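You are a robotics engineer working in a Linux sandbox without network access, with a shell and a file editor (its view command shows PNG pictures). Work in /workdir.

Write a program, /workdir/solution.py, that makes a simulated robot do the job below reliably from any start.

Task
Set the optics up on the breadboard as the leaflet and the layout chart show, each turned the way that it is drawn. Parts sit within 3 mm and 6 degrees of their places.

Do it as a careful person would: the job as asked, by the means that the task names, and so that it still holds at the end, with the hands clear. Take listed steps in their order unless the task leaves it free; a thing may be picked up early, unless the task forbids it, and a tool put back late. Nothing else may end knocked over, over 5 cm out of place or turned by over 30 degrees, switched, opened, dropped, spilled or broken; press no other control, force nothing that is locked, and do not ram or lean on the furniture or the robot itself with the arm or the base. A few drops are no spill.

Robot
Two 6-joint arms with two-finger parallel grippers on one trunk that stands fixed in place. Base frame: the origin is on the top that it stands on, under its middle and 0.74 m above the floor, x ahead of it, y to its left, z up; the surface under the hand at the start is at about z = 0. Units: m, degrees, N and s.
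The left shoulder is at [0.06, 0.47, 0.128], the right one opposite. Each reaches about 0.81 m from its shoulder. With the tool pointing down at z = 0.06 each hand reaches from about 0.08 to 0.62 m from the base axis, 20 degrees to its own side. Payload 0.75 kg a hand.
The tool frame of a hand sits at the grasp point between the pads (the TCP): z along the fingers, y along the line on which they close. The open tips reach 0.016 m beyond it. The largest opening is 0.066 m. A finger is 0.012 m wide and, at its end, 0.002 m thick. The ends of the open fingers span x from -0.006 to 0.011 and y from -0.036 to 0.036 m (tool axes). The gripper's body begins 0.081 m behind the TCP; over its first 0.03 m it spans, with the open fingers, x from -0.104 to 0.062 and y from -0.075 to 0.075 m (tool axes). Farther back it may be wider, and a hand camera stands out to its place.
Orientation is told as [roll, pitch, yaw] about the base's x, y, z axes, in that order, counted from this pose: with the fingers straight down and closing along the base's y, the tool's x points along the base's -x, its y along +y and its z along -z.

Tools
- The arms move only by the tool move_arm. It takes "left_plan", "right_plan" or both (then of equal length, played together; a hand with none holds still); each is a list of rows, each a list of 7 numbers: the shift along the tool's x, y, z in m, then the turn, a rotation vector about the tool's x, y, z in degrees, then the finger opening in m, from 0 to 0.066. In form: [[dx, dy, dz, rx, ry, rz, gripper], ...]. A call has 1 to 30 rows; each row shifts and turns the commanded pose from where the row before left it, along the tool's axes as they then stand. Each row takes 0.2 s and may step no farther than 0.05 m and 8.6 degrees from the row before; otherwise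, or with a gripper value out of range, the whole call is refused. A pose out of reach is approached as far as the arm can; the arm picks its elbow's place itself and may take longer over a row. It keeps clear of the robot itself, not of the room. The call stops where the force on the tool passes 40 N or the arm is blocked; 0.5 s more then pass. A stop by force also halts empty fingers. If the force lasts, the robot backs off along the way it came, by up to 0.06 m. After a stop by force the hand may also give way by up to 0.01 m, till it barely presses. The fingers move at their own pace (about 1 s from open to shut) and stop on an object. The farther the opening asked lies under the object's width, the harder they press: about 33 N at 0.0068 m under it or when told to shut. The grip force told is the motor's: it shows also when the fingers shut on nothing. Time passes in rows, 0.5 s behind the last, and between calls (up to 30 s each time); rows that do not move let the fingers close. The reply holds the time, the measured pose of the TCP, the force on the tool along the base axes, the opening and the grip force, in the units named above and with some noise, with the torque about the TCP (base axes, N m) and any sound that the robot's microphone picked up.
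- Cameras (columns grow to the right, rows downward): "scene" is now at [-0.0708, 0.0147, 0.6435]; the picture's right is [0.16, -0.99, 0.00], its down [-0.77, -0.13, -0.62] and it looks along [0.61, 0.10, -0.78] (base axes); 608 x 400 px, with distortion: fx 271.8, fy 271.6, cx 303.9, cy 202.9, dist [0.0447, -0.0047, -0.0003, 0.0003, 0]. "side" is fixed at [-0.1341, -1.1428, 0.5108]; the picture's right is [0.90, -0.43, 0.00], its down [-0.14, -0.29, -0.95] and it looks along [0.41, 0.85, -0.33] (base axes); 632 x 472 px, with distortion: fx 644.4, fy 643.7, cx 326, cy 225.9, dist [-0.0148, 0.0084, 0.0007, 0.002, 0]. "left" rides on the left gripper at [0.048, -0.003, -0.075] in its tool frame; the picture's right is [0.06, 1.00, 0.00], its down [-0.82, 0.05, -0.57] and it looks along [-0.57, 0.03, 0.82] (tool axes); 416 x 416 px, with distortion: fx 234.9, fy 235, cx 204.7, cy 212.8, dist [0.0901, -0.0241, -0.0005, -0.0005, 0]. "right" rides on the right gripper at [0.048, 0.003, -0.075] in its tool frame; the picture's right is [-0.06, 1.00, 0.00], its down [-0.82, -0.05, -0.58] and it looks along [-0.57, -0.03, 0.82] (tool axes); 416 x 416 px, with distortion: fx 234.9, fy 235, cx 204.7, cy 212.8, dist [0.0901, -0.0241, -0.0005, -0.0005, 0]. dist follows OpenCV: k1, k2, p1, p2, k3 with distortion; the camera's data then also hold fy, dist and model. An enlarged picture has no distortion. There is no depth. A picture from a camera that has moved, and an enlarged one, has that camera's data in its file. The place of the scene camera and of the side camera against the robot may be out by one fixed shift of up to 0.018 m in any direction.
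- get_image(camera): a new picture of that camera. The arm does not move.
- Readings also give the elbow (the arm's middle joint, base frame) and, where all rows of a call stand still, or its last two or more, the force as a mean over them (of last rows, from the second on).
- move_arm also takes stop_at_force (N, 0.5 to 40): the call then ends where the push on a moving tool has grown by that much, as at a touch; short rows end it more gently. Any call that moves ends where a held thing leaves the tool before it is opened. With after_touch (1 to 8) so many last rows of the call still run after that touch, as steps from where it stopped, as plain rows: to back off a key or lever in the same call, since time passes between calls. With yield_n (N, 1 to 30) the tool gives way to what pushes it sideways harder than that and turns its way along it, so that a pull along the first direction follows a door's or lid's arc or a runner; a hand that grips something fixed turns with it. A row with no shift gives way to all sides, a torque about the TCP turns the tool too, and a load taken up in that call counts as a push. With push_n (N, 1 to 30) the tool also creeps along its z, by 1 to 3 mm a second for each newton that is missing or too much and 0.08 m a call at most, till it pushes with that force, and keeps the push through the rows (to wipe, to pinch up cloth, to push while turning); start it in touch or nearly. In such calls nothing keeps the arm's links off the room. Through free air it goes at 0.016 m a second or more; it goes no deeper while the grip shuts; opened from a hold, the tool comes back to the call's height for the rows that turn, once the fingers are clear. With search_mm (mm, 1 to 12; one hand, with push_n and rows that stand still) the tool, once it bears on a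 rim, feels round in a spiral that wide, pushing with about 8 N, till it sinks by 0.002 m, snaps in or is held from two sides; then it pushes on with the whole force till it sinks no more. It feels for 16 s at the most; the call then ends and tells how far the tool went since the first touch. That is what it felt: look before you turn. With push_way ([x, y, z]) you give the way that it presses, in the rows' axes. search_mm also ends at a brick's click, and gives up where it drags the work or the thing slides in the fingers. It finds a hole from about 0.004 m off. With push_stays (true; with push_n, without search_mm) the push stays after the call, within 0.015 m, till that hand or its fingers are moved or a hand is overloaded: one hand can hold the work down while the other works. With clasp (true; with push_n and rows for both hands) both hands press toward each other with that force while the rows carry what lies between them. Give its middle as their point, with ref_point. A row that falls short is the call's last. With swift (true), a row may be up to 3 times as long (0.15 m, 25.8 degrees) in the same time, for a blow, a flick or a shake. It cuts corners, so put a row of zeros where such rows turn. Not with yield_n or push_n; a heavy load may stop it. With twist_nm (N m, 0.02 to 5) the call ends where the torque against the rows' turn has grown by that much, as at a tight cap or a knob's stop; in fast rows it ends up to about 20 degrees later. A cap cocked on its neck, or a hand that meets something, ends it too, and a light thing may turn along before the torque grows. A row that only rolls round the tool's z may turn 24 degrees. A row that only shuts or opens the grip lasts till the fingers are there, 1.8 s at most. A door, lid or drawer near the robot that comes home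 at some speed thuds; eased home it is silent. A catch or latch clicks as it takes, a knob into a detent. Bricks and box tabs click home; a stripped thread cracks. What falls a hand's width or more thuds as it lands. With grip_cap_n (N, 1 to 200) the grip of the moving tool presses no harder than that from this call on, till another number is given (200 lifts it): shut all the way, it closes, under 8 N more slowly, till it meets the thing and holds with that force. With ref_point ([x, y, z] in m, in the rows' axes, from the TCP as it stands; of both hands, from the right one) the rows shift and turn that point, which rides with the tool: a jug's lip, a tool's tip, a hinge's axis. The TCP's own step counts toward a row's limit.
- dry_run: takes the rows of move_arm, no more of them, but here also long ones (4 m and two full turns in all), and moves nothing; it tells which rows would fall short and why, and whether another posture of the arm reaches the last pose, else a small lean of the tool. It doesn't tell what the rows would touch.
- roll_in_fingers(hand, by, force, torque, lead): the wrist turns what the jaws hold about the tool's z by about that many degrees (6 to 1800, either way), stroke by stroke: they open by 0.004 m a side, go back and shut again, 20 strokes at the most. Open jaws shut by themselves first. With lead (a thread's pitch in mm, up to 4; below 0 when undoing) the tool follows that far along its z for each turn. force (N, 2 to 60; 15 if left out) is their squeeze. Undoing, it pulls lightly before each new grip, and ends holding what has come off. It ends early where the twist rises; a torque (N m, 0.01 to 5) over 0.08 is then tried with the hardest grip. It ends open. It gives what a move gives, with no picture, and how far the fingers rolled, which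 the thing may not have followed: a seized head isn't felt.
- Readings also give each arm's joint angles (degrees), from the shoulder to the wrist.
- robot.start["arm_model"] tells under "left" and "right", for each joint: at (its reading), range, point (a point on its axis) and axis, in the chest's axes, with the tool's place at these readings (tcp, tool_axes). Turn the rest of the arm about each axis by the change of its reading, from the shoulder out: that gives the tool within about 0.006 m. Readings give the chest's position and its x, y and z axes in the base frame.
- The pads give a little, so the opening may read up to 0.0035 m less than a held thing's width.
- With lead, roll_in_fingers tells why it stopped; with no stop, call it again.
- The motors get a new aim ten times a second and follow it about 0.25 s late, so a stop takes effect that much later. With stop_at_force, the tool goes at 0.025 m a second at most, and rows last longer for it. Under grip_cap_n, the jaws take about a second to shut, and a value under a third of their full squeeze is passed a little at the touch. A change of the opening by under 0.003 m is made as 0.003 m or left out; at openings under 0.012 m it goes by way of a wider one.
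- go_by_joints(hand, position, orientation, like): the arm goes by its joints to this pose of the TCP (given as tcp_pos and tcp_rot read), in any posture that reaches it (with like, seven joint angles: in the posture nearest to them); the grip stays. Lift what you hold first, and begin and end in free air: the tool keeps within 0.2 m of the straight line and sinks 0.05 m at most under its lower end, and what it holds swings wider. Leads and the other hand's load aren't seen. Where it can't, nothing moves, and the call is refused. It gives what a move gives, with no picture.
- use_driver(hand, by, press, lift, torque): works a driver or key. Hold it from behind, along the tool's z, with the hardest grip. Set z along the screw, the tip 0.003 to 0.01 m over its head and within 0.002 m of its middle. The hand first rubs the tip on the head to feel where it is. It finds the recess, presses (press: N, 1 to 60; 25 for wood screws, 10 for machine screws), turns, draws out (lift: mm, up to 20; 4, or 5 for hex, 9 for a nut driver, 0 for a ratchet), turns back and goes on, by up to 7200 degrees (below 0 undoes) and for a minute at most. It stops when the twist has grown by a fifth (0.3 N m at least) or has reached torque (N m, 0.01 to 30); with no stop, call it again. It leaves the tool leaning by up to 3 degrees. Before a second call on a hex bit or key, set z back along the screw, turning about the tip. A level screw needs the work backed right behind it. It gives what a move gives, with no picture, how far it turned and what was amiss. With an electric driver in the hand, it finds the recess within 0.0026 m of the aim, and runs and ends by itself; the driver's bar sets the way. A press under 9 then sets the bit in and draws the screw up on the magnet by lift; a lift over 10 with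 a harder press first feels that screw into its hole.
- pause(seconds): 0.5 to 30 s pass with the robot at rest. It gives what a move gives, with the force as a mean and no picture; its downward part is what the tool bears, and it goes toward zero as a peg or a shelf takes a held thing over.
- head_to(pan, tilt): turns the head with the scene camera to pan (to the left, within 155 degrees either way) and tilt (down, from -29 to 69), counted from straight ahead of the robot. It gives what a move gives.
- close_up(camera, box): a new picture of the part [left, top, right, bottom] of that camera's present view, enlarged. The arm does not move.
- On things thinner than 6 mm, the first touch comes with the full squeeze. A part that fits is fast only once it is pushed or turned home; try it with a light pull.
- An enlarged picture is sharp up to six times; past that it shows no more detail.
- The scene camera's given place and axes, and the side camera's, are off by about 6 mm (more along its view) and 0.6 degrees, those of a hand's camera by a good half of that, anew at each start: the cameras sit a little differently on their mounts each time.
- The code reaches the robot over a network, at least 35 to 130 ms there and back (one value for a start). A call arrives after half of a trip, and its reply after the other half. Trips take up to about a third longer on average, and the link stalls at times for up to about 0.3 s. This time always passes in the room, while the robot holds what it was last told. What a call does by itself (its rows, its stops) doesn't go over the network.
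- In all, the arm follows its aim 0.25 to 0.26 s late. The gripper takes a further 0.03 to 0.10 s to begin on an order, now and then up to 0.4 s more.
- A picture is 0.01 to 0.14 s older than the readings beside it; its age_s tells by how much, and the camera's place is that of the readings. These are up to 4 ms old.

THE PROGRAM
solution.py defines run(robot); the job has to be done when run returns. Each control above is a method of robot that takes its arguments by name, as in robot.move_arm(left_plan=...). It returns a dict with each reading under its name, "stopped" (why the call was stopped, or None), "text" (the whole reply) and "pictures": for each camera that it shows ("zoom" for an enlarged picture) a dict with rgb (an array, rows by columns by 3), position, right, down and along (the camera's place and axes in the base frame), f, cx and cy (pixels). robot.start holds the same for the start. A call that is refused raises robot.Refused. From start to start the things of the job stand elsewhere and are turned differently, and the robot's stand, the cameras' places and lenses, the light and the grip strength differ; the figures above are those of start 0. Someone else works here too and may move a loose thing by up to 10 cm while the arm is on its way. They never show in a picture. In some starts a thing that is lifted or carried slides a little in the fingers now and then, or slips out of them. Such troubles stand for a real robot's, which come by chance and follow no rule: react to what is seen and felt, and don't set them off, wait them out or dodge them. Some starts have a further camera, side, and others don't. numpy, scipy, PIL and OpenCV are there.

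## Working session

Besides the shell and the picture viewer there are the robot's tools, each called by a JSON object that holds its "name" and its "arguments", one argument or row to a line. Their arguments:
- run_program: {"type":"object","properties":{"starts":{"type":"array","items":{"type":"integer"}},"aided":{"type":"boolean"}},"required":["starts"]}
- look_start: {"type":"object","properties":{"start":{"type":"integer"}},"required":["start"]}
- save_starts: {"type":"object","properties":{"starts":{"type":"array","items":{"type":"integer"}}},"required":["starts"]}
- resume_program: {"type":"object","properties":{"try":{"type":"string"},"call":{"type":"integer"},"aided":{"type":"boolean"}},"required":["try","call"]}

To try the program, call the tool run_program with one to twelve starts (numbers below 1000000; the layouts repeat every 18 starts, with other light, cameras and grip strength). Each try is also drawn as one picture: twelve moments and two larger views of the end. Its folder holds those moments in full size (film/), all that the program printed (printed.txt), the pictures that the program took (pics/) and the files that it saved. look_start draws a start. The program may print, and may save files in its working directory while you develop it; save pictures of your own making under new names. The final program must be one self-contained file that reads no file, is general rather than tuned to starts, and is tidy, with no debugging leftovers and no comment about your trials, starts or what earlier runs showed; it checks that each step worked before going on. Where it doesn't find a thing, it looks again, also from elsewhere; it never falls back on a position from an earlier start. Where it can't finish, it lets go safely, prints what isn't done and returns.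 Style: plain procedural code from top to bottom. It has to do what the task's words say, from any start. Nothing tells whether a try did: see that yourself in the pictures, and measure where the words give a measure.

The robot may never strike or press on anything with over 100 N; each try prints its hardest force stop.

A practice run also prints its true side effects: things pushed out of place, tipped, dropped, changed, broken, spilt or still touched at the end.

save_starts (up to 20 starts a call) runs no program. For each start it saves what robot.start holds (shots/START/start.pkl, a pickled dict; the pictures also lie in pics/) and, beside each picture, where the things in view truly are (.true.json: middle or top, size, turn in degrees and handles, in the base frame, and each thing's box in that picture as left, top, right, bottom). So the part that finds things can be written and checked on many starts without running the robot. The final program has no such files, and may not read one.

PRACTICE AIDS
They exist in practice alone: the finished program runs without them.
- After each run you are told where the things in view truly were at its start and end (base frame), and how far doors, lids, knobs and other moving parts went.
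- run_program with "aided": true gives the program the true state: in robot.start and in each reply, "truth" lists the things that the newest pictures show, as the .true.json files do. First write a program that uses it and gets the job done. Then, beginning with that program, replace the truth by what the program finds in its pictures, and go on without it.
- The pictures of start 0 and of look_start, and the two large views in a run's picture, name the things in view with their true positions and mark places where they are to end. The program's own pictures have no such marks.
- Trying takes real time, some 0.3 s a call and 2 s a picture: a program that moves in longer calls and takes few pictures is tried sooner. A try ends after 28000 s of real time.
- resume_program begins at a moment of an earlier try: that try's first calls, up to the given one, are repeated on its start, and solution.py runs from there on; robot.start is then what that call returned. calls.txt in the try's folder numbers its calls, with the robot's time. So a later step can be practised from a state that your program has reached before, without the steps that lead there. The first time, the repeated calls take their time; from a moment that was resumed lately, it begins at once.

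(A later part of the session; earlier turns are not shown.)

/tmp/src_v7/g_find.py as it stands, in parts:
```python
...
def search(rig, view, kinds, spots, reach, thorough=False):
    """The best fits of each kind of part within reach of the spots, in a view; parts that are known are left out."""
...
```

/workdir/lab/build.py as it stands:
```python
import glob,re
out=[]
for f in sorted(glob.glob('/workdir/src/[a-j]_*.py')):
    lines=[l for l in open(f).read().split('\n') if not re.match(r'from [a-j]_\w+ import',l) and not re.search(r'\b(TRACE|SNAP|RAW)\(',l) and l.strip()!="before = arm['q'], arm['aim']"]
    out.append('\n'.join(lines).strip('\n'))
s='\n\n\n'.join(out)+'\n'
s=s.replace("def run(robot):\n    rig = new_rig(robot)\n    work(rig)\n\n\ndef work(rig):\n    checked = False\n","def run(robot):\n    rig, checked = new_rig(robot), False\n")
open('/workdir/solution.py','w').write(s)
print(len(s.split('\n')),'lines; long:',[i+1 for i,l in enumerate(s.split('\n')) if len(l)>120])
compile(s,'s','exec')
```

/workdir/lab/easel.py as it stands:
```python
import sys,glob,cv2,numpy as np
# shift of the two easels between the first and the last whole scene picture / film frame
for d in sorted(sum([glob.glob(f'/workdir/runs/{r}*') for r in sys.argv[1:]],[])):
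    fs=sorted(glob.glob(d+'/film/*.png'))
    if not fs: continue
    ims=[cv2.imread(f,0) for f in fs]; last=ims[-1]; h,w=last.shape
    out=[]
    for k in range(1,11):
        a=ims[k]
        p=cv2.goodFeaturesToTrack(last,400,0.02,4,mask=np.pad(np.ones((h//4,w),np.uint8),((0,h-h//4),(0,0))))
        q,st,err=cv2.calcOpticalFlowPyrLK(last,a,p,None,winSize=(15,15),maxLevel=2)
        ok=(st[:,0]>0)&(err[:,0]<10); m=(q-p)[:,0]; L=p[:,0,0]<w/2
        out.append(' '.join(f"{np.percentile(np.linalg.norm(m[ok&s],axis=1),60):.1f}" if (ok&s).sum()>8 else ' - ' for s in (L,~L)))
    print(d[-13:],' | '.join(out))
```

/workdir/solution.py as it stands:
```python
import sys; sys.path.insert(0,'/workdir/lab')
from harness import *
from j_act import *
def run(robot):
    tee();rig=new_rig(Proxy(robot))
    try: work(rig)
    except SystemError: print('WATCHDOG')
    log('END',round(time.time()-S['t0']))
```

{"name": "run_program", "arguments": {
  "starts": [420,330,333,334,335,336]
}}

```text
start 420: the program ran to its end; ended at 1624 s after 1309 calls; force stops 0; side effects: none; picture: runs/048_start420/film.png
truly, at the start (base frame, m): fibre collimator middle [0.531, -0.142, 0.039], turned -80.0 degrees; half-wave plate middle [0.234, 0.243, 0.053], turned 145.0 degrees; brass iris middle [0.53, -0.06, 0.045], turned 15.0 degrees; silver mirror middle [0.224, 0.4, 0.019], turned -7.0 degrees; silver mirror middle [0.204, -0.136, 0.019], turned -179.0 degrees; silver mirror middle [0.523, 0.219, 0.012], turned -154.0 degrees; quarter-wave plate middle [0.418, -0.058, 0.053], turned 173.0 degrees; focusing lens middle [0.421, 0.401, 0.049], turned -85.0 degrees; red photodiode middle [0.2, 0.35, 0.047], turned 135.0 degrees; beam dump middle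 [0.381, -0.334, 0.039], turned -145.0 degrees; optical isolator middle [0.457, -0.335, 0.013], turned 33.0 degrees; splitter cube middle [0.399, 0.623, 0.015], turned -9.0 degrees; vapour cell middle [0.121, -0.226, 0.014], turned -63.0 degrees; magnetic shield middle [0.401, 0.545, 0.017], turned -4.0 degrees; filter block middle [0.342, -0.393, 0.018], turned -79.0 degrees; leaflet middle [0.642, 0.333, 0.133], turned -88.0 degrees
truly, at the end (base frame, m): fibre collimator middle [0.46, 0.27, 0.06], turned 0.0 degrees; half-wave plate middle [0.46, 0.13, 0.061], turned -179.0 degrees; brass iris middle [0.46, 0.061, 0.065], turned -1.0 degrees; silver mirror middle [0.466, -0.075, 0.062], turned -135.0 degrees; silver mirror middle [0.299, -0.076, 0.062], turned 137.0 degrees; silver mirror middle [0.305, 0.283, 0.062], turned 0.0 degrees; quarter-wave plate middle [0.305, 0.174, 0.061], turned -179.0 degrees; focusing lens middle [0.36, 0.0, 0.061], turned 91.0 degrees; red photodiode middle [0.411, 0.0, 0.067], turned -90.0 degrees; beam dump middle [0.249, 0.0, 0.06], turned 90.0 degrees; optical isolator middle [0.46, 0.2, 0.083], turned -90.0 degrees; splitter cube middle [0.305, 0.0, 0.083], turned -89.0 degrees; vapour cell middle [0.305, 0.093, 0.083], turned 90.0 degrees; magnetic shield middle [0.306, 0.091, 0.085], turned -90.0 degrees; filter block middle [0.305, 0.224, 0.083], turned 0.0 degrees; leaflet middle [0.642, 0.333, 0.133], turned -88.0 degrees
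Setback: the beam dump does not go in.
Setback: the beam dump does not go in.
All parts are set up as the chart shows.

start 330: the program ran to its end; ended at 1407 s after 1148 calls; force stops 0; side effects: none; picture: runs/048_start330/film.png
truly, at the start (base frame, m): fibre collimator middle [0.531, -0.142, 0.039], turned -80.0 degrees; half-wave plate middle [0.234, 0.243, 0.053], turned 145.0 degrees; brass iris middle [0.53, -0.06, 0.045], turned 15.0 degrees; silver mirror middle [0.224, 0.4, 0.019], turned -7.0 degrees; silver mirror middle [0.204, -0.136, 0.019], turned -179.0 degrees; silver mirror middle [0.523, 0.218, 0.012], turned -154.0 degrees; quarter-wave plate middle [0.418, -0.058, 0.053], turned 173.0 degrees; focusing lens middle [0.421, 0.401, 0.049], turned -85.0 degrees; red photodiode middle [0.2, 0.35, 0.047], turned 135.0 degrees; beam dump middle [0.381, -0.334, 0.039], turned -145.0 degrees; optical isolator middle [0.457, -0.335, 0.013], turned 33.0 degrees; splitter cube middle [0.4, 0.622, 0.015], turned -9.0 degrees; vapour cell middle [0.121, -0.226, 0.014], turned -63.0 degrees; magnetic shield middle [0.401, 0.545, 0.017], turned -4.0 degrees; filter block middle [0.341, -0.393, 0.018], turned -79.0 degrees; layout chart middle [0.669, -0.125, 0.133], turned -90.0 degrees
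truly, at the end (base frame, m): fibre collimator middle [0.46, 0.269, 0.06], turned 0.0 degrees; half-wave plate middle [0.46, 0.13, 0.061], turned -180.0 degrees; brass iris middle [0.46, 0.06, 0.065], turned -1.0 degrees; silver mirror middle [0.3, -0.076, 0.062], turned 135.0 degrees; silver mirror middle [0.465, -0.075, 0.062], turned -135.0 degrees; silver mirror middle [0.305, 0.283, 0.062], turned 0.0 degrees; quarter-wave plate middle [0.305, 0.174, 0.061], turned 180.0 degrees; focusing lens middle [0.36, 0.0, 0.061], turned 90.0 degrees; red photodiode middle [0.411, 0.0, 0.067], turned -90.0 degrees; beam dump middle [0.249, 0.0, 0.06], turned 90.0 degrees; optical isolator middle [0.46, 0.2, 0.083], turned -90.0 degrees; splitter cube middle [0.305, 0.0, 0.083], turned -90.0 degrees; vapour cell middle [0.305, 0.092, 0.083], turned 90.0 degrees; magnetic shield middle [0.305, 0.092, 0.085], turned -90.0 degrees; filter block middle [0.305, 0.224, 0.083], turned 0.0 degrees; leaflet middle [0.642, 0.333, 0.133], turned -88.0 degrees
Setback: the left arm stopped in row 6 (left hand): the held thing left the tool; the commanded pose is now the measured one.
Setback: the isolator has slipped out of the fingers.
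Setback: the left arm stopped in row 7 (left hand): the held thing left the tool; the commanded pose is now the measured one.
Setback: the mirror has slipped out of the fingers.
Setback: the left arm stopped in row 5 (left hand): the held thing left the tool; the commanded pose is now the measured one.
Setback: the mirror has slipped out of the fingers.
All parts are set up as the chart shows.

start 333: the program ran to its end; ended at 1493 s after 1233 calls; force stops 0; side effects: none; picture: runs/048_start333/film.png
truly, at the start (base frame, m): fibre collimator middle [0.232, -0.017, 0.052], turned 53.0 degrees; half-wave plate middle [0.231, 0.24, 0.041], turned -95.0 degrees; brass iris middle [0.451, -0.285, 0.045], turned 42.0 degrees; silver mirror middle [0.357, 0.156, 0.026], turned -177.0 degrees; silver mirror middle [0.272, -0.279, 0.019], turned 86.0 degrees; silver mirror middle [0.233, 0.404, 0.019], turned -94.0 degrees; quarter-wave plate middle [0.191, -0.458, 0.041], turned -57.0 degrees; focusing lens middle [0.411, 0.436, 0.041], turned 131.0 degrees; red photodiode middle [0.52, 0.126, 0.047], turned -21.0 degrees; beam dump middle [0.395, -0.382, 0.047], turned 96.0 degrees; optical isolator middle [0.157, -0.287, 0.013], turned 42.0 degrees; splitter cube middle [0.169, 0.384, 0.015], turned 104.0 degrees; vapour cell middle [0.308, -0.521, 0.014], turned 85.0 degrees; magnetic shield middle [0.481, 0.36, 0.017], turned 7.0 degrees; filter block middle [0.524, -0.335, 0.018], turned -167.0 degrees; layout chart middle [0.669, -0.275, 0.133], turned -90.0 degrees
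truly, at the end (base frame, m): fibre collimator middle [0.46, 0.119, 0.06], turned 0.0 degrees; half-wave plate middle [0.46, -0.02, 0.061], turned -180.0 degrees; brass iris middle [0.46, -0.09, 0.065], turned 0.0 degrees; silver mirror middle [0.305, 0.133, 0.062], turned 0.0 degrees; silver mirror middle [0.465, -0.226, 0.062], turned -135.0 degrees; silver mirror middle [0.299, -0.226, 0.062], turned 135.0 degrees; quarter-wave plate middle [0.305, 0.024, 0.061], turned 180.0 degrees; focusing lens middle [0.36, -0.15, 0.061], turned 89.0 degrees; red photodiode middle [0.412, -0.15, 0.067], turned -90.0 degrees; beam dump middle [0.25, -0.15, 0.06], turned 90.0 degrees; optical isolator middle [0.46, 0.05, 0.083], turned -90.0 degrees; splitter cube middle [0.305, -0.15, 0.083], turned -90.0 degrees; vapour cell middle [0.305, -0.058, 0.083], turned 90.0 degrees; magnetic shield middle [0.306, -0.058, 0.085], turned -90.0 degrees; filter block middle [0.305, 0.074, 0.083], turned -180.0 degrees
Setback: the left arm stopped in row 2 (left hand): the held thing left the tool; the commanded pose is now the measured one.
Setback: the fibre collimator has slipped out of the fingers.
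Setback: the left arm stopped in row 16 (left hand): the held thing left the tool; the commanded pose is now the measured one.
Setback: the fibre collimator has slipped out of the fingers.
All parts are set up as the chart shows.

start 334: the program ran to its end; ended at 1971 s after 1495 calls; force stops 0; side effects: none; picture: runs/048_start334/film.png
truly, at the start (base frame, m): fibre collimator middle [0.373, -0.325, 0.039], turned 6.0 degrees; half-wave plate middle [0.183, 0.424, 0.049], turned 33.0 degrees; brass iris middle [0.162, 0.073, 0.057], turned 81.0 degrees; silver mirror middle [0.067, 0.2, 0.019], turned -3.0 degrees; silver mirror middle [0.255, -0.074, 0.029], turned -178.0 degrees; silver mirror middle [0.394, 0.448, 0.017], turned 2.0 degrees; quarter-wave plate middle [0.422, -0.037, 0.041], turned 34.0 degrees; focusing lens middle [0.091, 0.091, 0.041], turned 86.0 degrees; red photodiode middle [0.355, 0.548, 0.047], turned 69.0 degrees; beam dump middle [0.279, 0.094, 0.052], turned -93.0 degrees; optical isolator middle [0.193, -0.317, 0.013], turned -46.0 degrees; splitter cube middle [-0.019, 0.258, 0.015], turned 135.0 degrees; vapour cell middle [0.008, -0.262, 0.014], turned 100.0 degrees; magnetic shield middle [0.22, 0.573, 0.017], turned 66.0 degrees; filter block middle [0.23, -0.404, 0.018], turned 91.0 degrees; layout chart middle [0.561, -0.129, 0.133], turned -89.0 degrees
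truly, at the end (base frame, m): fibre collimator middle [0.36, 0.269, 0.06], turned 0.0 degrees; half-wave plate middle [0.36, 0.13, 0.061], turned 179.0 degrees; brass iris middle [0.36, 0.06, 0.065], turned 0.0 degrees; silver mirror middle [0.2, -0.075, 0.062], turned 135.0 degrees; silver mirror middle [0.365, -0.076, 0.062], turned -135.0 degrees; silver mirror middle [0.205, 0.283, 0.062], turned -1.0 degrees; quarter-wave plate middle [0.205, 0.174, 0.061], turned -1.0 degrees; focusing lens middle [0.26, 0.0, 0.061], turned -90.0 degrees; red photodiode middle [0.311, 0.0, 0.067], turned -90.0 degrees; beam dump middle [0.15, 0.0, 0.06], turned 90.0 degrees; optical isolator middle [0.36, 0.2, 0.083], turned -90.0 degrees; splitter cube middle [0.205, 0.0, 0.083], turned 90.0 degrees; vapour cell middle [0.205, 0.092, 0.083], turned 90.0 degrees; magnetic shield middle [0.205, 0.092, 0.085], turned -90.0 degrees; filter block middle [0.205, 0.224, 0.083], turned -1.0 degrees; leaflet middle [0.521, 0.362, 0.133], turned -81.0 degrees
Setback: the left arm fell short.
Setback: the right arm stopped in row 6 (right hand): the held thing left the tool; the commanded pose is now the measured one.
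Setback: the isolator has slipped out of the fingers.
Setback: the right arm stopped in row 5 (right hand): the held thing left the tool; the commanded pose is now the measured one.
Setback: the mirror has slipped out of the fingers.
Setback: the left arm stopped in row 26 (left hand): the held thing left the tool; the commanded pose is now the measured one.
Setback: the mirror has slipped out of the fingers.
Setback: the left arm fell short.
All parts are set up as the chart shows.

start 335: the program ran to its end; ended at 1502 s after 1230 calls; force stops 0; side effects: none; picture: runs/048_start335/film.png
truly, at the start (base frame, m): fibre collimator middle [0.427, -0.028, 0.052], turned 84.0 degrees; half-wave plate middle [0.457, 0.262, 0.049], turned -166.0 degrees; brass iris middle [0.24, -0.122, 0.057], turned -166.0 degrees; silver mirror middle [0.38, 0.392, 0.019], turned 8.0 degrees; silver mirror middle [0.537, -0.153, 0.016], turned 163.0 degrees; silver mirror middle [0.362, 0.049, 0.029], turned 59.0 degrees; quarter-wave plate middle [0.382, -0.121, 0.053], turned 117.0 degrees; focusing lens middle [0.178, 0.329, 0.041], turned 23.0 degrees; red photodiode middle [0.517, 0.213, 0.047], turned 55.0 degrees; beam dump middle [0.537, -0.343, 0.039], turned 78.0 degrees; optical isolator middle [0.298, -0.503, 0.013], turned 164.0 degrees; splitter cube middle [0.474, 0.373, 0.015], turned -83.0 degrees; vapour cell middle [0.423, -0.474, 0.014], turned 8.0 degrees; magnetic shield middle [0.138, 0.138, 0.017], turned 81.0 degrees; filter block middle [0.524, -0.254, 0.018], turned 52.0 degrees; layout chart middle [0.671, -0.275, 0.133], turned -90.0 degrees
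truly, at the end (base frame, m): fibre collimator middle [0.46, 0.119, 0.06], turned 0.0 degrees; half-wave plate middle [0.46, -0.02, 0.061], turned 180.0 degrees; brass iris middle [0.46, -0.09, 0.065], turned 180.0 degrees; silver mirror middle [0.466, -0.226, 0.062], turned -135.0 degrees; silver mirror middle [0.305, 0.133, 0.062], turned -1.0 degrees; silver mirror middle [0.299, -0.225, 0.062], turned 135.0 degrees; quarter-wave plate middle [0.305, 0.024, 0.061], turned 180.0 degrees; focusing lens middle [0.36, -0.15, 0.061], turned 90.0 degrees; red photodiode middle [0.411, -0.15, 0.067], turned -90.0 degrees; beam dump middle [0.25, -0.15, 0.06], turned 90.0 degrees; optical isolator middle [0.46, 0.05, 0.083], turned -90.0 degrees; splitter cube middle [0.305, -0.15, 0.083], turned -90.0 degrees; vapour cell middle [0.305, -0.058, 0.083], turned 90.0 degrees; magnetic shield middle [0.304, -0.057, 0.085], turned -90.0 degrees; filter block middle [0.305, 0.074, 0.083], turned 0.0 degrees
All parts are set up as the chart shows.

start 336: the program ran to its end; ended at 1609 s after 1292 calls; force stops 0; side effects: none; picture: runs/048_start336/film.png
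truly, at the start (base frame, m): fibre collimator middle [0.397, -0.186, 0.052], turned 105.0 degrees; half-wave plate middle [0.187, 0.061, 0.041], turned -18.0 degrees; brass iris middle [0.474, -0.458, 0.045], turned 20.0 degrees; silver mirror middle [0.484, 0.214, 0.026], turned 118.0 degrees; silver mirror middle [0.297, -0.301, 0.024], turned -136.0 degrees; silver mirror middle [0.26, 0.349, 0.024], turned 65.0 degrees; quarter-wave plate middle [0.348, -0.069, 0.053], turned 28.0 degrees; focusing lens middle [0.346, 0.12, 0.053], turned 131.0 degrees; red photodiode middle [0.383, 0.005, 0.025], turned 92.0 degrees; beam dump middle [0.423, -0.038, 0.052], turned 83.0 degrees; optical isolator middle [0.128, -0.285, 0.013], turned 101.0 degrees; splitter cube middle [0.175, 0.276, 0.015], turned -117.0 degrees; vapour cell middle [0.212, -0.396, 0.014], turned -12.0 degrees; magnetic shield middle [0.092, 0.276, 0.017], turned -12.0 degrees; filter block middle [0.252, -0.475, 0.018], turned -46.0 degrees; layout chart middle [0.637, -0.221, 0.133], turned -96.0 degrees
truly, at the end (base frame, m): fibre collimator middle [0.46, 0.169, 0.06], turned 0.0 degrees; half-wave plate middle [0.46, 0.03, 0.061], turned 1.0 degrees; brass iris middle [0.46, -0.04, 0.065], turned 179.0 degrees; silver mirror middle [0.305, 0.182, 0.062], turned 0.0 degrees; silver mirror middle [0.466, -0.175, 0.062], turned -135.0 degrees; silver mirror middle [0.3, -0.175, 0.062], turned 135.0 degrees; quarter-wave plate middle [0.305, 0.075, 0.061], turned -1.0 degrees; focusing lens middle [0.36, -0.1, 0.061], turned 90.0 degrees; red photodiode middle [0.411, -0.1, 0.067], turned -90.0 degrees; beam dump middle [0.25, -0.1, 0.06], turned 90.0 degrees; optical isolator middle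 [0.46, 0.1, 0.083], turned -90.0 degrees; splitter cube middle [0.305, -0.1, 0.083], turned 90.0 degrees; vapour cell middle [0.305, -0.008, 0.083], turned -90.0 degrees; magnetic shield middle [0.305, -0.009, 0.085], turned 90.0 degrees; filter block middle [0.305, 0.124, 0.083], turned 180.0 degrees
Setback: the isolator is not where it was.
All parts are set up as the chart shows.
```

```bash
cd /workdir; export OMP_NUM_THREADS=1 OPENBLAS_NUM_THREADS=1; grep -h "slant" runs/048_*/log.txt | awk '{print $(NF-1)}' | sort | uniq -c; python lab/body.py 048; python lab/easel.py 048; n=$(grep -n "MOVE beam dump" runs/048_start420/log.txt | head -1 | cut -d: -f1); sed -n "$n,+130p" runs/048_start420/log.txt | cut -c1-170
```

```text
    288 0.
048_start330 698 body mirror 5.7 ball[-21, 64, -91]; 910 body easel 3.3 ball[51, 0, -80]
048_start333 955 body easel 7.0 ball[-21, 64, -91]; 997 body bench 1.9 ball[51, 0, -80]
048_start334 
048_start335 674 body bench 5.9 ball[-97, -12, -103]; 797 body table 7.0 ball[51, 0, -80]; 1174 body vapour cell 3.0 ball[51, 0, -80]
048_start336 266 body iris 2.3 ball[-97, 0, -103]; 602 body quarter-wave plate 5.3 ball[-21, 64, -91]
048_start420 681 body bench 3.6 ball[-21, -64, -91]; 863 body easel 2.8 ball[51, 0, -80]
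/048_start330 0.2 0.3 | 0.1 0.3 | 0.1 0.3 | 0.1 0.3 | 0.1 0.3 | 0.1 0.6 | 0.1 0.3 | 0.1 0.3 | 0.1 0.3 | 0.1 0.3
/048_start333 0.1 0.2 | 0.1 0.2 | 0.1 0.2 | 0.1 0.3 | 0.1 0.2 | 0.1 0.2 | 0.1 0.2 | 0.1 0.2 | 0.1 0.2 | 0.1 0.2
/048_start334 0.2 0.3 | 0.2 0.3 | 0.2 0.3 | 0.2 0.3 | 0.2 0.3 | 0.2 0.3 | 0.2 0.3 | 0.2 0.4 | 0.2 0.3 | 0.2 0.3
/048_start335 0.2 0.2 | 0.1 0.2 | 0.1 0.3 | 0.1 0.2 | 0.1 0.2 | 0.2 0.2 | 0.2 0.2 | 0.2 0.2 | 0.2 0.2 | 0.1 0.2
/048_start336  -  0.3 | 0.2 0.4 | 0.2 0.2 | 0.2 0.2 | 0.2 0.2 | 0.2 0.3 | 0.2 0.2 | 0.2 0.2 | 0.2 0.2 | 0.1 0.3
/048_start420 0.2 0.2 | 0.1 0.3 | 0.1 0.3 | 0.1 0.3 | 0.1 0.2 | 0.1 0.2 | 0.1 0.2 | 0.3 0.2 | 0.2 0.2 | 0.1 0.2
[977 1203s] MOVE beam dump right cost 2.1 w31 tilt 0>0 from [  21.1 -436.3    0.8] up1.00 to [-112. -100.   20.] up1.00
[980 1205s] look beam dump share 0.63 score 188
[980 1205s] slant [0. 0. 0. 0. 0. 0.]
[982 1206s] glide [ 0.8  0.3  0.3  0.1  0.2 -0.3]
[984 1207s] look beam dump share 0.61 score 178
[984 1207s] slant [0. 0. 0. 0. 0. 0.]
[985 1207s] glide [-0.2  0.1  0.1 -0.1  0.  -0.2]
[985 1207s] settled [-0.2  0.1  0.1 -0.1  0.  -0.2]
[986 1208s] shut 0.0
[990 1213s] grip beam dump share 0.45 score 92 [ 0.3 -0.7 -0.4 -0.3  0.6 -0. ] [0. 0. 0. 0. 0. 0.] 49
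[990 1214s] CARRY beam dump right cost 2.1 w31 tilt 0>1 from [  23.8 -435.6    0.5] up1.00 to [-112. -100.   20.] up1.00
[993 1217s] bench bench share 0.60 score 0 [-0.1 -0.4 -1.   0.   0.   0. ]
[994 1218s] afar 0.64 [ 0.   0.1 -0.2]
[994 1220s] grip beam dump share 0.42 score 74 [-0. -0.  0.  0. -0. -0.] [ 0.4 -3.5  0.2 -3.3 -0.3 -0. ] 0
[995 1222s] glide [-0.4  1.5  3.6  0.2 -0.   0.2]
[997 1223s] bench bench share 0.60 score 0 [ 0.2 -0.6 -1.   0.   0.   0. ]
[998 1223s] afar 0.60 [-0.2  0.  -0. ]
[998 1224s] grip beam dump share 0.45 score 88 [ 0.5 -3.7  0.2 -3.4 -0.3 -0.1] [0. 0. 0. 0. 0. 0.] 15
[998 1224s] sink 12.7 2.9 [-0.02, -0.62] 0
[999 1225s] sink 4.6 3.4 [0.37, -0.63] 0
[1000 1225s] sink 3.9 1.2 [0.06, -0.24] 0
[1001 1226s] sink 2.1 0.7 [0.1, 0.12] 0
[1002 1226s] sink 0.9 0.7 [0.12, 0.09] 0
[1003 1227s] sink 0.9 0.7 [0.12, 0.09] 4
[1004 1227s] sink 0.8 0.8 [0.14, 0.08] 7
[1005 1228s] sink 0.8 0.8 [0.13, 0.11] 10
[1008 1229s] bench bench share 0.61 score 0 [ 0.1 -0.6 -1.2  0.   0.   0. ]
[1009 1230s] afar 0.57 [ 0.   0.  -0.3]
[1009 1231s] grip beam dump share 0.46 score 99 [ 0.  0.  0.  0. -0.  0.] [-0.1  0.7  0.   0.7  0.1  0.2] -5
[1010 1231s] glide [-0.6 -1.  -4.6 -0.5 -0.1  0.1]
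[1012 1232s] bench bench share 0.60 score 0 [ 0.4 -0.7 -1.   0.   0.   0. ]
[1013 1233s] afar 0.56 [-0.2  0.1 -0. ]
[1013 1234s] grip beam dump share 0.45 score 90 [-0.  0. -0.  0.  0.  0.] [-0.1  0.3 -0.   0.3  0.1  0. ] -1
[1013 1234s] sink 4.0 1.6 [-0.21, -0.27] 0
[1014 1235s] sink 3.8 2.0 [-0.14, -0.39] 0
[1015 1235s] sink 3.9 1.9 [0.06, -0.4] 0
[1016 1236s] sink 4.4 0.7 [0.07, 0.13] 0
[1017 1236s] sink 4.4 0.9 [0.11, 0.14] 0
[1018 1237s] sink 3.8 0.3 [-0.03, -0.06] 0
[1019 1237s] sink 3.6 0.9 [-0.03, 0.2] 0
[1020 1238s] sink 0.7 1.1 [-0.05, -0.23] 0
[1021 1238s] sink 0.6 0.4 [-0.08, -0.01] 4
[1022 1239s] sink 0.5 0.3 [-0.06, 0.04] 7
[1023 1239s] sink 0.3 0.9 [0.03, 0.18] 10
[1024 1240s] sink 0.3 1.7 [0.22, 0.3] 12
[1025 1240s] sink 0.3 1.8 [0.21, 0.32] 14
[1026 1240s] sink 0.3 1.8 [0.2, 0.32] 15
[1027 1241s] sink 0.3 1.8 [0.2, 0.32] 16
[1030 1242s] bench bench share 0.59 score 0 [ 0.  -0.5 -0.8  0.   0.   0. ]
[1031 1243s] afar 0.64 [-0.   0.1 -0.2]
[1031 1243s] grip beam dump share 0.46 score 98 [-1.5 -4.7  0.3 -4.3  1.4 -0.1] [0. 0. 0. 0. 0. 0.] 12
[1032 1244s] glide [ 0.7 -1.7 -3.2 -0.7  0.2 -0.2]
[1034 1245s] bench bench share 0.63 score 0 [ 0.5 -0.7 -0.9  0.   0.   0. ]
[1035 1245s] afar 0.58 [-0.2 -0.1  0.1]
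[1035 1246s] grip beam dump share 0.45 score 106 [ 0.  0. -0. -0. -0. -0.] [ 0.1 -0.1 -0.  -0.1 -0.  -0.2] 2
[1035 1246s] sink 5.7 1.8 [-0.07, -0.37] 0
[1036 1247s] sink 4.8 0.9 [0.0, -0.19] 0
[1037 1247s] sink 4.3 1.9 [0.03, -0.41] 0
[1038 1248s] sink 4.5 1.4 [0.3, 0.06] 0
[1039 1248s] sink 4.3 0.8 [-0.07, 0.16] 0
[1040 1249s] sink 2.7 1.0 [0.23, -0.03] 0
[1041 1249s] sink 0.3 0.7 [0.06, -0.13] 0
[1042 1250s] sink 0.3 0.5 [0.06, -0.08] 4
[1043 1250s] sink 0.2 0.4 [0.1, -0.02] 7
[1044 1251s] sink 0.0 0.5 [0.04, 0.1] 10
[1045 1252s] PRINT Setback: the beam dump does not go in.
[1046 1255s] CARRY beam dump right cost 4.3 w31 tilt 8>8 from [  23.8 -435.6    0.5] up1.00 to [-112. -100.   20.] up1.00
[1049 1257s] bench bench share 0.63 score 0 [-0.  -0.6 -1.   0.   0.   0. ]
[1050 1258s] afar 0.66 [ 0.1  0.2 -0.2]
[1050 1259s] grip beam dump share 0.47 score 109 [ 0.  0. -0. -0. -0. -0.] [ 0.1 -0.2  0.  -0.2 -0.  -0.2] -2
[1051 1260s] glide [ 0.7 -2.1 -1.2 -0.  -0.1 -0.1]
[1053 1261s] bench bench share 0.61 score 0 [ 0.3 -0.5 -1.   0.   0.   0. ]
[1054 1261s] afar 0.58 [-0.2  0.   0.2]
[1054 1262s] grip beam dump share 0.47 score 115 [ 0.3  3.1  0.1  2.8 -0.2 -0.2] [0. 0. 0. 0. 0. 0.] 7
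[1054 1262s] sink 7.6 0.7 [-0.13, 0.07] 0
[1055 1263s] sink 3.1 3.2 [0.05, -0.69] 0
[1056 1263s] sink 3.3 0.7 [-0.03, -0.14] 0
[1057 1264s] sink 2.4 1.2 [0.18, 0.19] 0
[1058 1264s] sink 0.2 1.0 [0.16, 0.14] 0
[1059 1265s] sink 0.2 0.8 [0.13, 0.13] 4
[1060 1265s] sink 0.1 1.0 [0.17, 0.15] 7
[1061 1266s] sink 0.2 1.0 [0.15, 0.17] 8
[1062 1266s] sink 0.2 1.0 [0.15, 0.17] 10
[1063 1267s] sink 0.2 1.2 [0.16, 0.2] 12
[1064 1267s] sink 0.2 1.2 [0.16, 0.2] 13
[1065 1267s] sink 0.1 1.4 [0.12, 0.27] 14
[1066 1268s] sink 0.1 1.3 [0.11, 0.25] 16
[1067 1268s] sink 0.1 1.2 [0.08, 0.24] 18
[1070 1270s] bench bench share 0.62 score 0 [ 0.3 -0.8 -1.   0.   0.   0. ]
[1071 1270s] afar 0.65 [ 0.2  0.1 -0.3]
[1071 1271s] grip beam dump share 0.47 score 89 [ 0.  -0.1  0.   0.  -0.   0.1] [-0.2 -4.6  0.2 -4.2  0.2  0.5] -9
[1072 1272s] glide [ 0.9  2.5  4.1  0.8 -0.5  0.1]
[1074 1273s] bench bench share 0.62 score 0 [ 0.3 -0.6 -1.   0.   0.   0. ]
[1075 1273s] afar 0.63 [ 0.   0.1 -0.1]
[1075 1274s] grip beam dump share 0.50 score 112 [-0.1 -0.  -0.   0.   0.   0.1] [-0.2  0.4 -0.   0.4  0.1  0.2] -3
[1075 1274s] sink 12.7 1.2 [-0.13, 0.22] 0
[1076 1274s] sink 2.4 1.9 [0.18, -0.36] 0
[1077 1275s] sink 0.5 1.7 [0.13, -0.34] 0
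[1078 1275s] sink 0.8 1.6 [-0.04, -0.34] 2
[1079 1275s] sink 0.8 1.3 [-0.1, -0.26] 3
[1080 1276s] sink 0.7 0.5 [-0.11, -0.03] 5
[1081 1276s] sink 0.5 2.7 [-0.09, 0.56] 8
[1082 1277s] sink 0.5 2.8 [-0.07, 0.59] 10
[1083 1277s] sink 0.5 2.5 [-0.1, 0.52] 11
[1084 1278s] sink 0.5 2.5 [-0.1, 0.52] 12
[1085 1278s] sink 0.6 0.2 [-0.05, 0.02] 14
[1086 1279s] sink 0.6 0.3 [-0.05, -0.03] 15
[1087 1279s] sink 0.6 0.3 [-0.04, -0.05] 17
[1090 1281s] bench bench share 0.64 score 0 [ 0.2 -0.7 -1.   0.   0.   0. ]
[1091 1281s] afar 0.66 [ 0.2  0.1 -0.3]
[1091 1282s] grip beam dump share 0.45 score 81 [-0.1  0.   0.   0.   0.1  0. ] [ 0.1 -4.   0.2 -3.6 -0.   0.2] 0
[1092 1283s] glide [-1.  -1.4 -4.6 -0.5  0.1 -0. ]
[1094 1284s] bench bench share 0.62 score 0 [ 0.2 -0.8 -1.   0.   0.   0. ]
[1095 1284s] afar 0.56 [-0.2  0.1 -0. ]
[1095 1285s] grip beam dump share 0.45 score 93 [-0. -0. -0.  0.  0.  0.] [-0.1  0.9  0.   0.9  0.1  0.1] -3
[1095 1285s] sink 4.8 2.4 [-0.24, -0.45] 0
[1096 1285s] sink 4.6 1.9 [-0.07, -0.4] 0
[1097 1286s] sink 4.9 0.3 [0.02, -0.06] 0
[1098 1286s] sink 4.9 0.6 [0.05, -0.12] 0
[1099 1287s] sink 4.4 0.9 [0.09, -0.16] 0
[1100 1287s] sink 4.3 1.1 [0.14, 0.2] 0
[1101 1287s] sink 1.2 0.7 [0.12, 0.09] 0
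[1102 1288s] sink 0.3 0.5 [0.08, 0.09] 4
[1103 1288s] sink 0.3 0.6 [0.1, 0.09] 7
[1104 1289s] sink 0.3 0.6 [0.06, 0.11] 10
[1105 1289s] sink 0.5 0.7 [0.07, 0.13] 12
[1106 1290s] sink 0.5 0.7 [0.07, 0.13] 14
[1107 1290s] sink 0.5 0.7 [0.07, 0.13] 15
[1108 1291s] sink 0.5 0.8 [0.07, 0.15] 16
[1109 1291s] PRINT Setback: the beam dump does not go in.
[1110 1294s] CARRY beam dump right cost 5.1 w31 tilt 5>5 from [  23.8 -435.6    0.5] up1.00 to [-220.5 -370.    -0.4] up1.00
```

```bash
cd /workdir; grep -B12 -A6 "fell short" runs/048_start334/log.txt | cut -c1-330; grep -B8 -A8 "not where it was" runs/048_start336/log.txt | cut -c1-200
```

```text
[187 373s] handsaw [-0.2  0.4  1.1 -0.   0.1 -0. ]
[187 373s] bench bench share 0.61 score 0 [-0.4  0.   1.5  0.   0.   0. ]
[190 376s] placed [-0.3 -0.   0.  -0.   0.  -0.3]
[190 376s] SNAP
[195 378s] askew iris [ 0.  -0.  -0.   0.  -0.  -0.2] 0.65 0
[249 404s] MOVE half-wave plate left cost 4.2 w37 tilt 23>23 from [-76.5 324.5   7.8] up1.00 to [100.  30.  20.] up1.00
[252 406s] look half-wave plate share 0.67 score 154
[252 406s] slant [0. 0. 0. 0. 0. 0.]
[254 407s] glide [-0.5 -0.4 -1.7  0.1  0.2  0. ]
[256 408s] look half-wave plate share 0.60 score 130
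[256 408s] slant [0. 0. 0. 0. 0. 0.]
[257 408s] TEXT move_arm None left hand out of reach, approached as far as the arm can: row 4 (row 4: the arm would meet the robot's body; short by 0.008 m and 0.0 degrees)
[257 408s] PRINT Setback: the left arm fell short.
[257 408s] SNAP
[265 413s] askew iris [ 0.1 -0.  -0.   0.  -0.  -0.2] 0.63 -4
[424 479s] MOVE half-wave plate left cost 4.8 w12 tilt 15>15 from [-76.7 323.9   7.4] up1.00 to [100.  30.  20.] up1.00
[427 481s] look half-wave plate share 0.63 score 83
[427 481s] slant [0. 0. 0. 0. 0. 0.]
[429 482s] glide [ 0.7 -1.3  0.2 -0.1 -0.2 -0.2]
--
[1181 2037s] askew photodiode [-0.1  0.1 -0.   0.  -0.  -0.4] 0.65 -3
[1181 2037s] askew mirror [ 0.1  0.  -0.1 -0.  -0.   0.3] 0.63 -1
[1181 2037s] askew quarter-wave plate [ 0.1 -0.  -0.2 -0.   0.   0.1] 0.71 -1
[1181 2037s] askew filter [ 0.5 -0.5  0.  -0.   0.   0.1] 0.57 -11
[1181 2037s] askew mirror [-0.1 -0.  -0.1  0.  -0.  -0.2] 0.7 -4
[1205 2047s] MOVE mirror left cost 5.9 w16 tilt 1>45 from [-50.3 299.6  11.4] up0.72 to [-55. 175.  20.] up1.00
[1208 2049s] look mirror share 0.78 score 336
[1208 2049s] slant [0. 0. 0. 0. 0. 0.]
[1210 2049s] glide [ 0.2  0.3  1.6 -0.2  0.2  0.1]
[1212 2050s] look mirror share 0.78 score 323
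[1212 2050s] slant [0. 0. 0. 0. 0. 0.]
[1213 2051s] TEXT move_arm None left hand out of reach, approached as far as the arm can: row 3 (row 3: the arm would meet the robot's body; short by 0.006 m and 0.0 degrees)
[1213 2051s] PRINT Setback: the left arm fell short.
[1213 2051s] SNAP
[1221 2055s] askew iris [ 0.1 -0.  -0.   0.  -0.  -0.2] 0.65 -1
[1221 2055s] askew half-wave plate [-0.1  0.1 -0.1 -0.   0.  -0.2] 0.63 -6
[1221 2055s] askew isolator [ 0.  -0.   0.1  0.  -0.   0. ] 0.74 -1
[1221 2055s] askew fibre collimator [-0.   0.4  0.1 -0.   0.  -0.3] 0.65 -1
[1221 2055s] askew lens [ 0.3 -0.1  0.1  0.   0.   0.1] 0.79 1
[347 524s] look isolator share 0.74 score 166
[347 524s] handsaw [ 3.7  0.6 -0.3 -0.  -0.   0.4]
[347 524s] placed [ 3.7  0.6 -0.3 -0.  -0.   0.4]
[347 524s] SNAP
[354 529s] askew iris [-0.   0.6  0.1 -0.  -0.  -0.2] 0.64 7
[354 529s] askew half-wave plate [ 0.  -0.2  0.1  0.   0.   0.5] 0.71 -6
[354 531s] MOVE isolator left cost 2.2 w26 tilt 15>15 from [-222.9  -52.4   -0.3] up1.00 to [100.  100.   69.6] up1.00
[357 534s] look isolator share 0.01 score -200
[357 534s] PRINT Setback: the isolator is not where it was.
[357 534s] SNAP
[385 556s] exam isolator share 0.87 score 255 [-191.8   21.2   12.5    1.     1.   246.4]
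[392 562s] askew iris [-0.   0.6  0.1 -0.  -0.  -0.2] 0.65 7
[392 562s] askew half-wave plate [ 0.  -0.2  0.1  0.   0.   0.5] 0.71 -5
[392 565s] MOVE isolator left cost 2.2 w26 tilt 16>15 from [-191.7   20.8   -0.5] up1.00 to [100.  100.   69.6] up1.00
[395 568s] look isolator share 0.89 score 268
[395 568s] slant [0. 0. 0. 0. 0. 0.]
[397 569s] glide [ 2.7 -1.2 -1.5  0.2  0.3 -0. ]
```

```bash
cd /workdir; cat lab/m.py | head -20; python - <<'E'
import cv2,numpy as np
ims=[cv2.imread(f'runs/048_start420/dbg/{n}_grip.jpg') for n in ('0994','0998','1031')]
w=max(i.shape[1] for i in ims)
im=np.vstack([np.pad(i,((0,0),(0,w-i.shape[1]),(0,0))) for i in ims]);print(im.shape)
cv2.imwrite('/tmp/m.png',(255*(im/255)**0.55).astype('u1'))
E
```

```text
import sys,glob,cv2,numpy as np
# m.py run cols size names...
run,cols,size=sys.argv[1],int(sys.argv[2]),int(sys.argv[3]);imgs=[]
d=sorted(glob.glob(f'/workdir/runs/{run}*'),key=len)[0]
for n in sys.argv[4:]:
    for f in sorted(glob.glob(f'{d}/dbg/{n.zfill(4) if n.isdigit() else n}*.jpg')):
        J=cv2.imread(f);h,w=J.shape[:2]
        for part in ([J] if w<1.6*h else [J[:,:h],J[:400,h+104:h+504]]):
            i=cv2.resize(part,(size,size),interpolation=cv2.INTER_AREA);cv2.putText(i,f.split('/')[-1][:-4],(3,12),0,.45,(0,255,255),1);imgs.append(i)
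imgs+=[0*imgs[0]]*(-len(imgs)%cols)
cv2.imwrite('/tmp/m.png',np.vstack([np.hstack(imgs[i:i+cols]) for i in range(0,len(imgs),cols)]))
(1248, 1024, 3)
```

View /tmp/m.png

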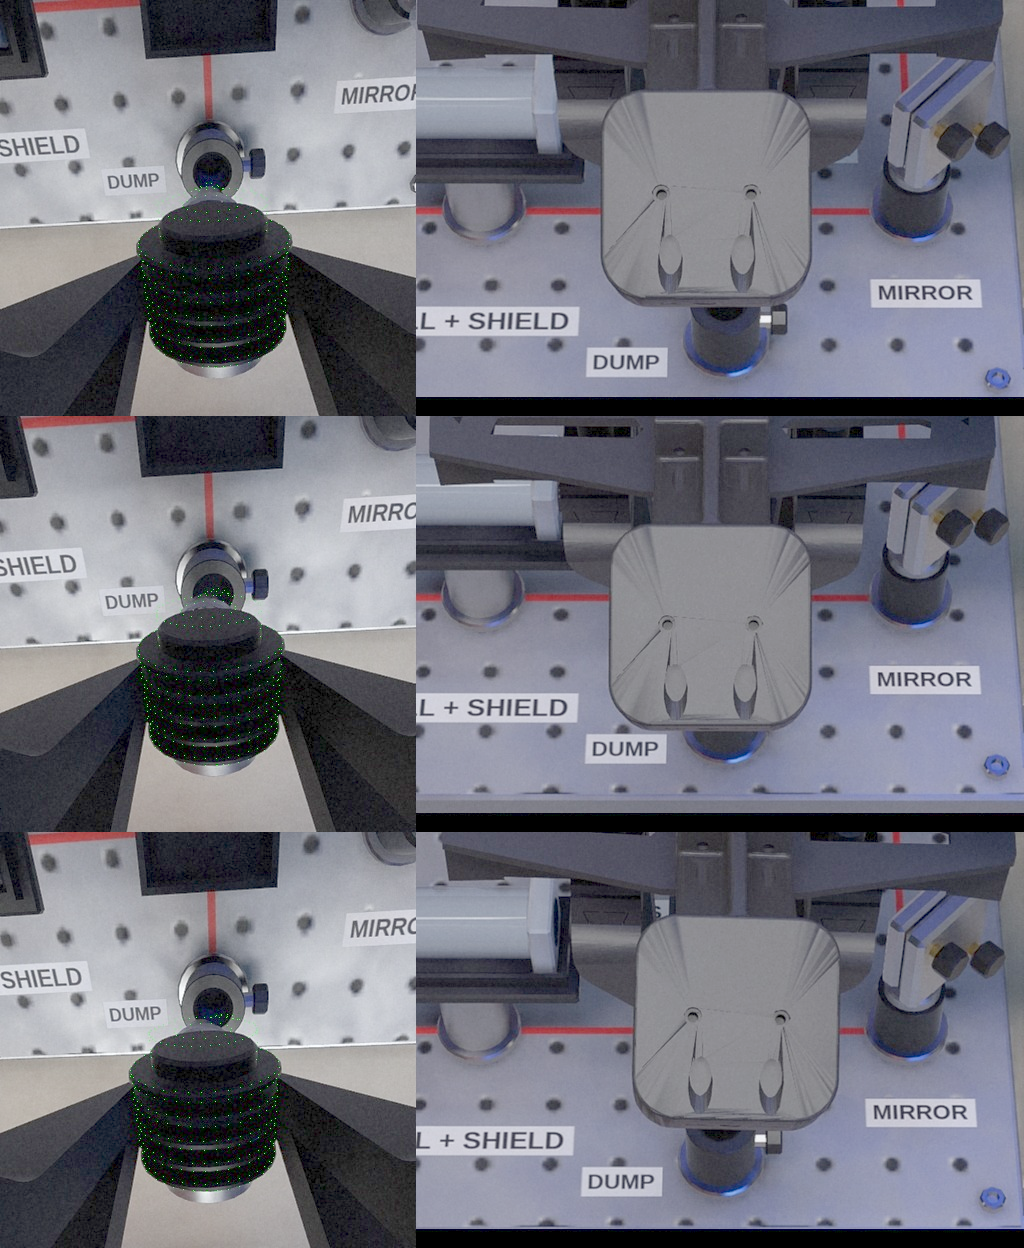

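```bash
cd /workdir; cat > lab/retry.py <<'E'
import glob,re,collections,sys
st=collections.defaultdict(list)
for f in sorted(sum([glob.glob(f'/workdir/runs/{r}*/log.txt') for r in sys.argv[1:]],[])):
    cur=None
    for l in open(f):
        m=re.search(r'CARRY (.*) (left|right) cost \S+ w(\d+) tilt (\d+)>(\d+) .* to \[(.*)\] up(\S+)',l)
        if m:
            z=float(m[6].split()[2]); cur=[m[1],int(m[3]),int(m[5]),0,f.split('/')[-2],l.split()[0]] if z>14.9 and m[7]=='1.00' else None
            if cur: st[(cur[0],cur[1]//4*4,round(cur[2]/15)*15)].append(cur)
        elif cur and ' bench bench' in l: cur[3]+=1
        elif cur and (' home True' in l or 'Setback' in l): cur=None
for k in sorted(st):
    v=st[k];bad=[c for c in v if c[3]>2]
    if bad or 'dump' in k[0]: print(k,len(v),'retried',len(bad),[(c[4][:3]+c[4][-4:],c[5],c[3]//2) for c in bad][:7])
print(sum(map(len,st.values())),sum(c[3]>2 for v in st.values() for c in v))
E
python lab/retry.py 036 037 038 040 047 048
```

```text
('beam dump', 28, 0) 21 retried 2 [('047t420', '[1427', 3), ('048t420', '[990', 3)]
('beam dump', 28, 15) 3 retried 1 [('048t420', '[1046', 3)]
('beam dump', 28, 30) 5 retried 0 []
('beam dump', 28, 45) 2 retried 0 []
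('fibre collimator', 32, 0) 20 retried 2 [('036t300', '[408', 2), ('048t336', '[453', 2)]
('fibre collimator', 32, 15) 16 retried 4 [('036t302', '[431', 2), ('038t307', '[423', 2), ('048t335', '[430', 2), ('048t420', '[392', 2)]
('fibre collimator', 32, 30) 9 retried 2 [('036t300', '[475', 2), ('038t306', '[449', 2)]
('filter', 32, 0) 10 retried 5 [('038t310', '[986', 3), ('038t310', '[1054', 3), ('040t312', '[914', 3), ('047t420', '[834', 3), ('048t420', '[805', 2)]
('filter', 32, 45) 8 retried 1 [('038t308', '[842', 2)]
('half-wave plate', 36, 15) 8 retried 1 [('040t313', '[265', 2)]
('half-wave plate', 36, 30) 8 retried 1 [('040t314', '[230', 2)]
('iris', 36, 30) 19 retried 2 [('036t301', '[169', 3), ('040t405', '[167', 2)]
('iris', 36, 45) 4 retried 1 [('048t336', '[176', 2)]
('isolator', 24, 15) 8 retried 2 [('036t300', '[316', 3), ('040t404', '[299', 3)]
('lens', 36, 30) 11 retried 2 [('038t306', '[513', 2), ('038t310', '[489', 2)]
('mirror', 16, 30) 4 retried 1 [('040t312', '[731', 2)]
('mirror', 16, 45) 25 retried 2 [('036t302', '[625', 2), ('040t312', '[641', 3)]
('mirror', 36, 0) 21 retried 3 [('036t300', '[769', 2), ('036t302', '[696', 3), ('048t336', '[904', 2)]
('mirror', 36, 60) 14 retried 2 [('036t303', '[807', 2), ('038t307', '[782', 2)]
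('photodiode', 16, 30) 1 retried 1 [('038t308', '[493', 3)]
('photodiode', 16, 45) 5 retried 2 [('040t404', '[628', 3), ('040t404', '[686', 3)]
('photodiode', 28, 0) 5 retried 2 [('038t307', '[535', 3), ('040t404', '[770', 2)]
('photodiode', 28, 15) 11 retried 1 [('040t313', '[590', 3)]
('photodiode', 28, 30) 7 retried 1 [('047t420', '[547', 2)]
('quarter-wave plate', 36, 30) 15 retried 3 [('036t300', '[916', 2), ('036t302', '[977', 2), ('040t404', '[1142', 2)]
('shield', 40, 30) 5 retried 2 [('040t405', '[1118', 3), ('048t333', '[1185', 2)]
('shield', 40, 45) 2 retried 1 [('037t304', '[1533', 3)]
('splitter cube', 28, 15) 10 retried 1 [('038t306', '[1132', 2)]
('splitter cube', 28, 30) 11 retried 1 [('040t404', '[1424', 3)]
478 49
```

```bash
cd /workdir; export OMP_NUM_THREADS=1 OPENBLAS_NUM_THREADS=1; python lab/build.py; cp solution.py lab/solution_v5.py; diff lab/solution_v4.py solution.py; python -m pyflakes solution.py 2>/dev/null | head; head -30 solution.py
```

```text
2484 lines; long: []
1082c1082
<            'tries': Counter(), 'busy': [(0, 0)], 'unfound': []}
---
>            'tries': Counter(), 'busy': [(0, 0)], 'unfound': [], 'leeway': 0.0}
1785a1786,1787
> # The steps in which slants of the hand are tried (degrees): the fine one where the coarse one gives nothing easy.
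> COARSE, FINE = 15, 5
1826c1828
< def grasps_of(kind):
---
> def grasps_of(kind, step):
1828c1830
<     around, flip, depth = lattice(np.arange(0, 360, 15), (0, 180), (3, 7)).T
---
>     around, flip, depth = lattice(np.arange(0, 360, step), (0, 180), (3, 7)).T
1930a1933
>     room += rig['leeway'] * np.isinf(toll)
1968c1971
< def plan(rig, part, goal, holder=None):
---
> def plan(rig, part, goal, holder=None, step=COARSE):
1974c1977
<     kind, arms, (tools, widths, grasp_costs) = part['kind'], [*rig['arms'].values()], grasps_of(part['kind'])
---
>     kind, arms, (tools, widths, grasp_costs) = part['kind'], [*rig['arms'].values()], grasps_of(part['kind'], step)
2009a2013,2014
>     if step == COARSE and total > 3.8 * len(chain):
>         return plan(rig, part, goal, holder, FINE)
2015c2020
<                 T=poses[chain[0][1]], blocker=blocker, moves=len(chain))
---
>                 T=poses[chain[0][1]], blocker=blocker)
2018c2023
< def pick_cost(rig, part):
---
> def pick_cost(rig, part, step=COARSE):
2020c2025
<     tools, widths, grasp_costs = grasps_of(part['kind'])
---
>     tools, widths, grasp_costs = grasps_of(part['kind'], step)
2023c2028
<     return costs.min()
---
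>     return pick_cost(rig, part, FINE) if step == COARSE and costs.min() > 1.8 else costs.min()
2081c2086,2089
<     """An arm, a pose of its shut fingers behind the part, and a shift with which they push it to a better place."""
---
>     """An arm, a pose of its shut fingers behind the part, and a shift with which they push it to a better place.
> 
>     If there is none, the hand may come a little closer to the fixtures from then on, until it has picked a part up.
>     """
2086c2094
<         for i in np.argsort(-room)[:(room > 0.002).sum()]:
---
>         for i in np.argsort(-room)[:(room > 0.002 - rig['leeway']).sum()]:
2093a2102
>     rig['leeway'] = min(rig['leeway'] + 0.0015, 0.006)
2204a2214,2223
> def best_slant(rig, arm, tool, width):
>     """The pose for a pinch, slanted a little about the line of closing where that keeps the hand better clear."""
>     slants = spread(8, 2)
>     tools = tool @ shift(*FINGERTIP) @ turn('y', slants) @ shift(*-FINGERTIP)
>     q = joints_for(arm, tools)
>     room = np.c_[hand_room(tools, width + 0.008, surroundings(rig)), guard_room(q, width + 0.008) + 0.004]
>     costs = ((1 - room / 0.006).clip(0) ** 2).sum(1) + np.abs(slants) / 15
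>     return tools[np.where(reachable(q) | (slants == 0), costs, np.inf).argmin()]
> 
> 
2215c2234,2235
<         target = part['T'] @ grasp @ shift(z=-back)
---
>         pinch = best_slant(rig, arm, part['T'] @ grasp, width)
>         target = pinch @ shift(z=-back)
2217c2237
<             set_fingers(rig, arm, safe_opening(rig, arm, part, part['T'] @ grasp, width))
---
>             set_fingers(rig, arm, safe_opening(rig, arm, part, pinch, width))
2241c2261
<     arm['attempt'] = None
---
>     arm['attempt'], rig['leeway'] = None, 0.0
"""Sets the optics up on the breadboard, step by step as the leaflet shows.

The program carries shape models of the bench and of the parts. It fits them to the camera pictures, plans
collision-free pick-and-place moves among them, and checks every move by sight.

Lengths are in metres, except in the model tables, which are in millimetres. Poses are 4 x 4 matrices in the
frame of the breadboard: the origin is on the table under its middle, x points away from the robot, y to the left.
"""
import re
from collections import Counter
from functools import lru_cache

import cv2
import numpy as np
from scipy import ndimage
from scipy.optimize import least_squares
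from scipy.sparse.csgraph import dijkstra
from scipy.spatial import ConvexHull
from scipy.spatial.distance import cdist
from scipy.spatial.transform import Rotation

MM = 0.001


# ---------------------------------------------------------------------------------------------------- poses

def pose(rotation, place=(0, 0, 0)):
    """A pose, or a stack of poses, from rotation matrices and places."""
    T = np.zeros(np.broadcast_shapes(np.shape(rotation)[:-2], np.shape(place)[:-1]) + (4, 4))
    T[..., :3, :3], T[..., :3, 3], T[..., 3, 3] = rotation, place, 1
```

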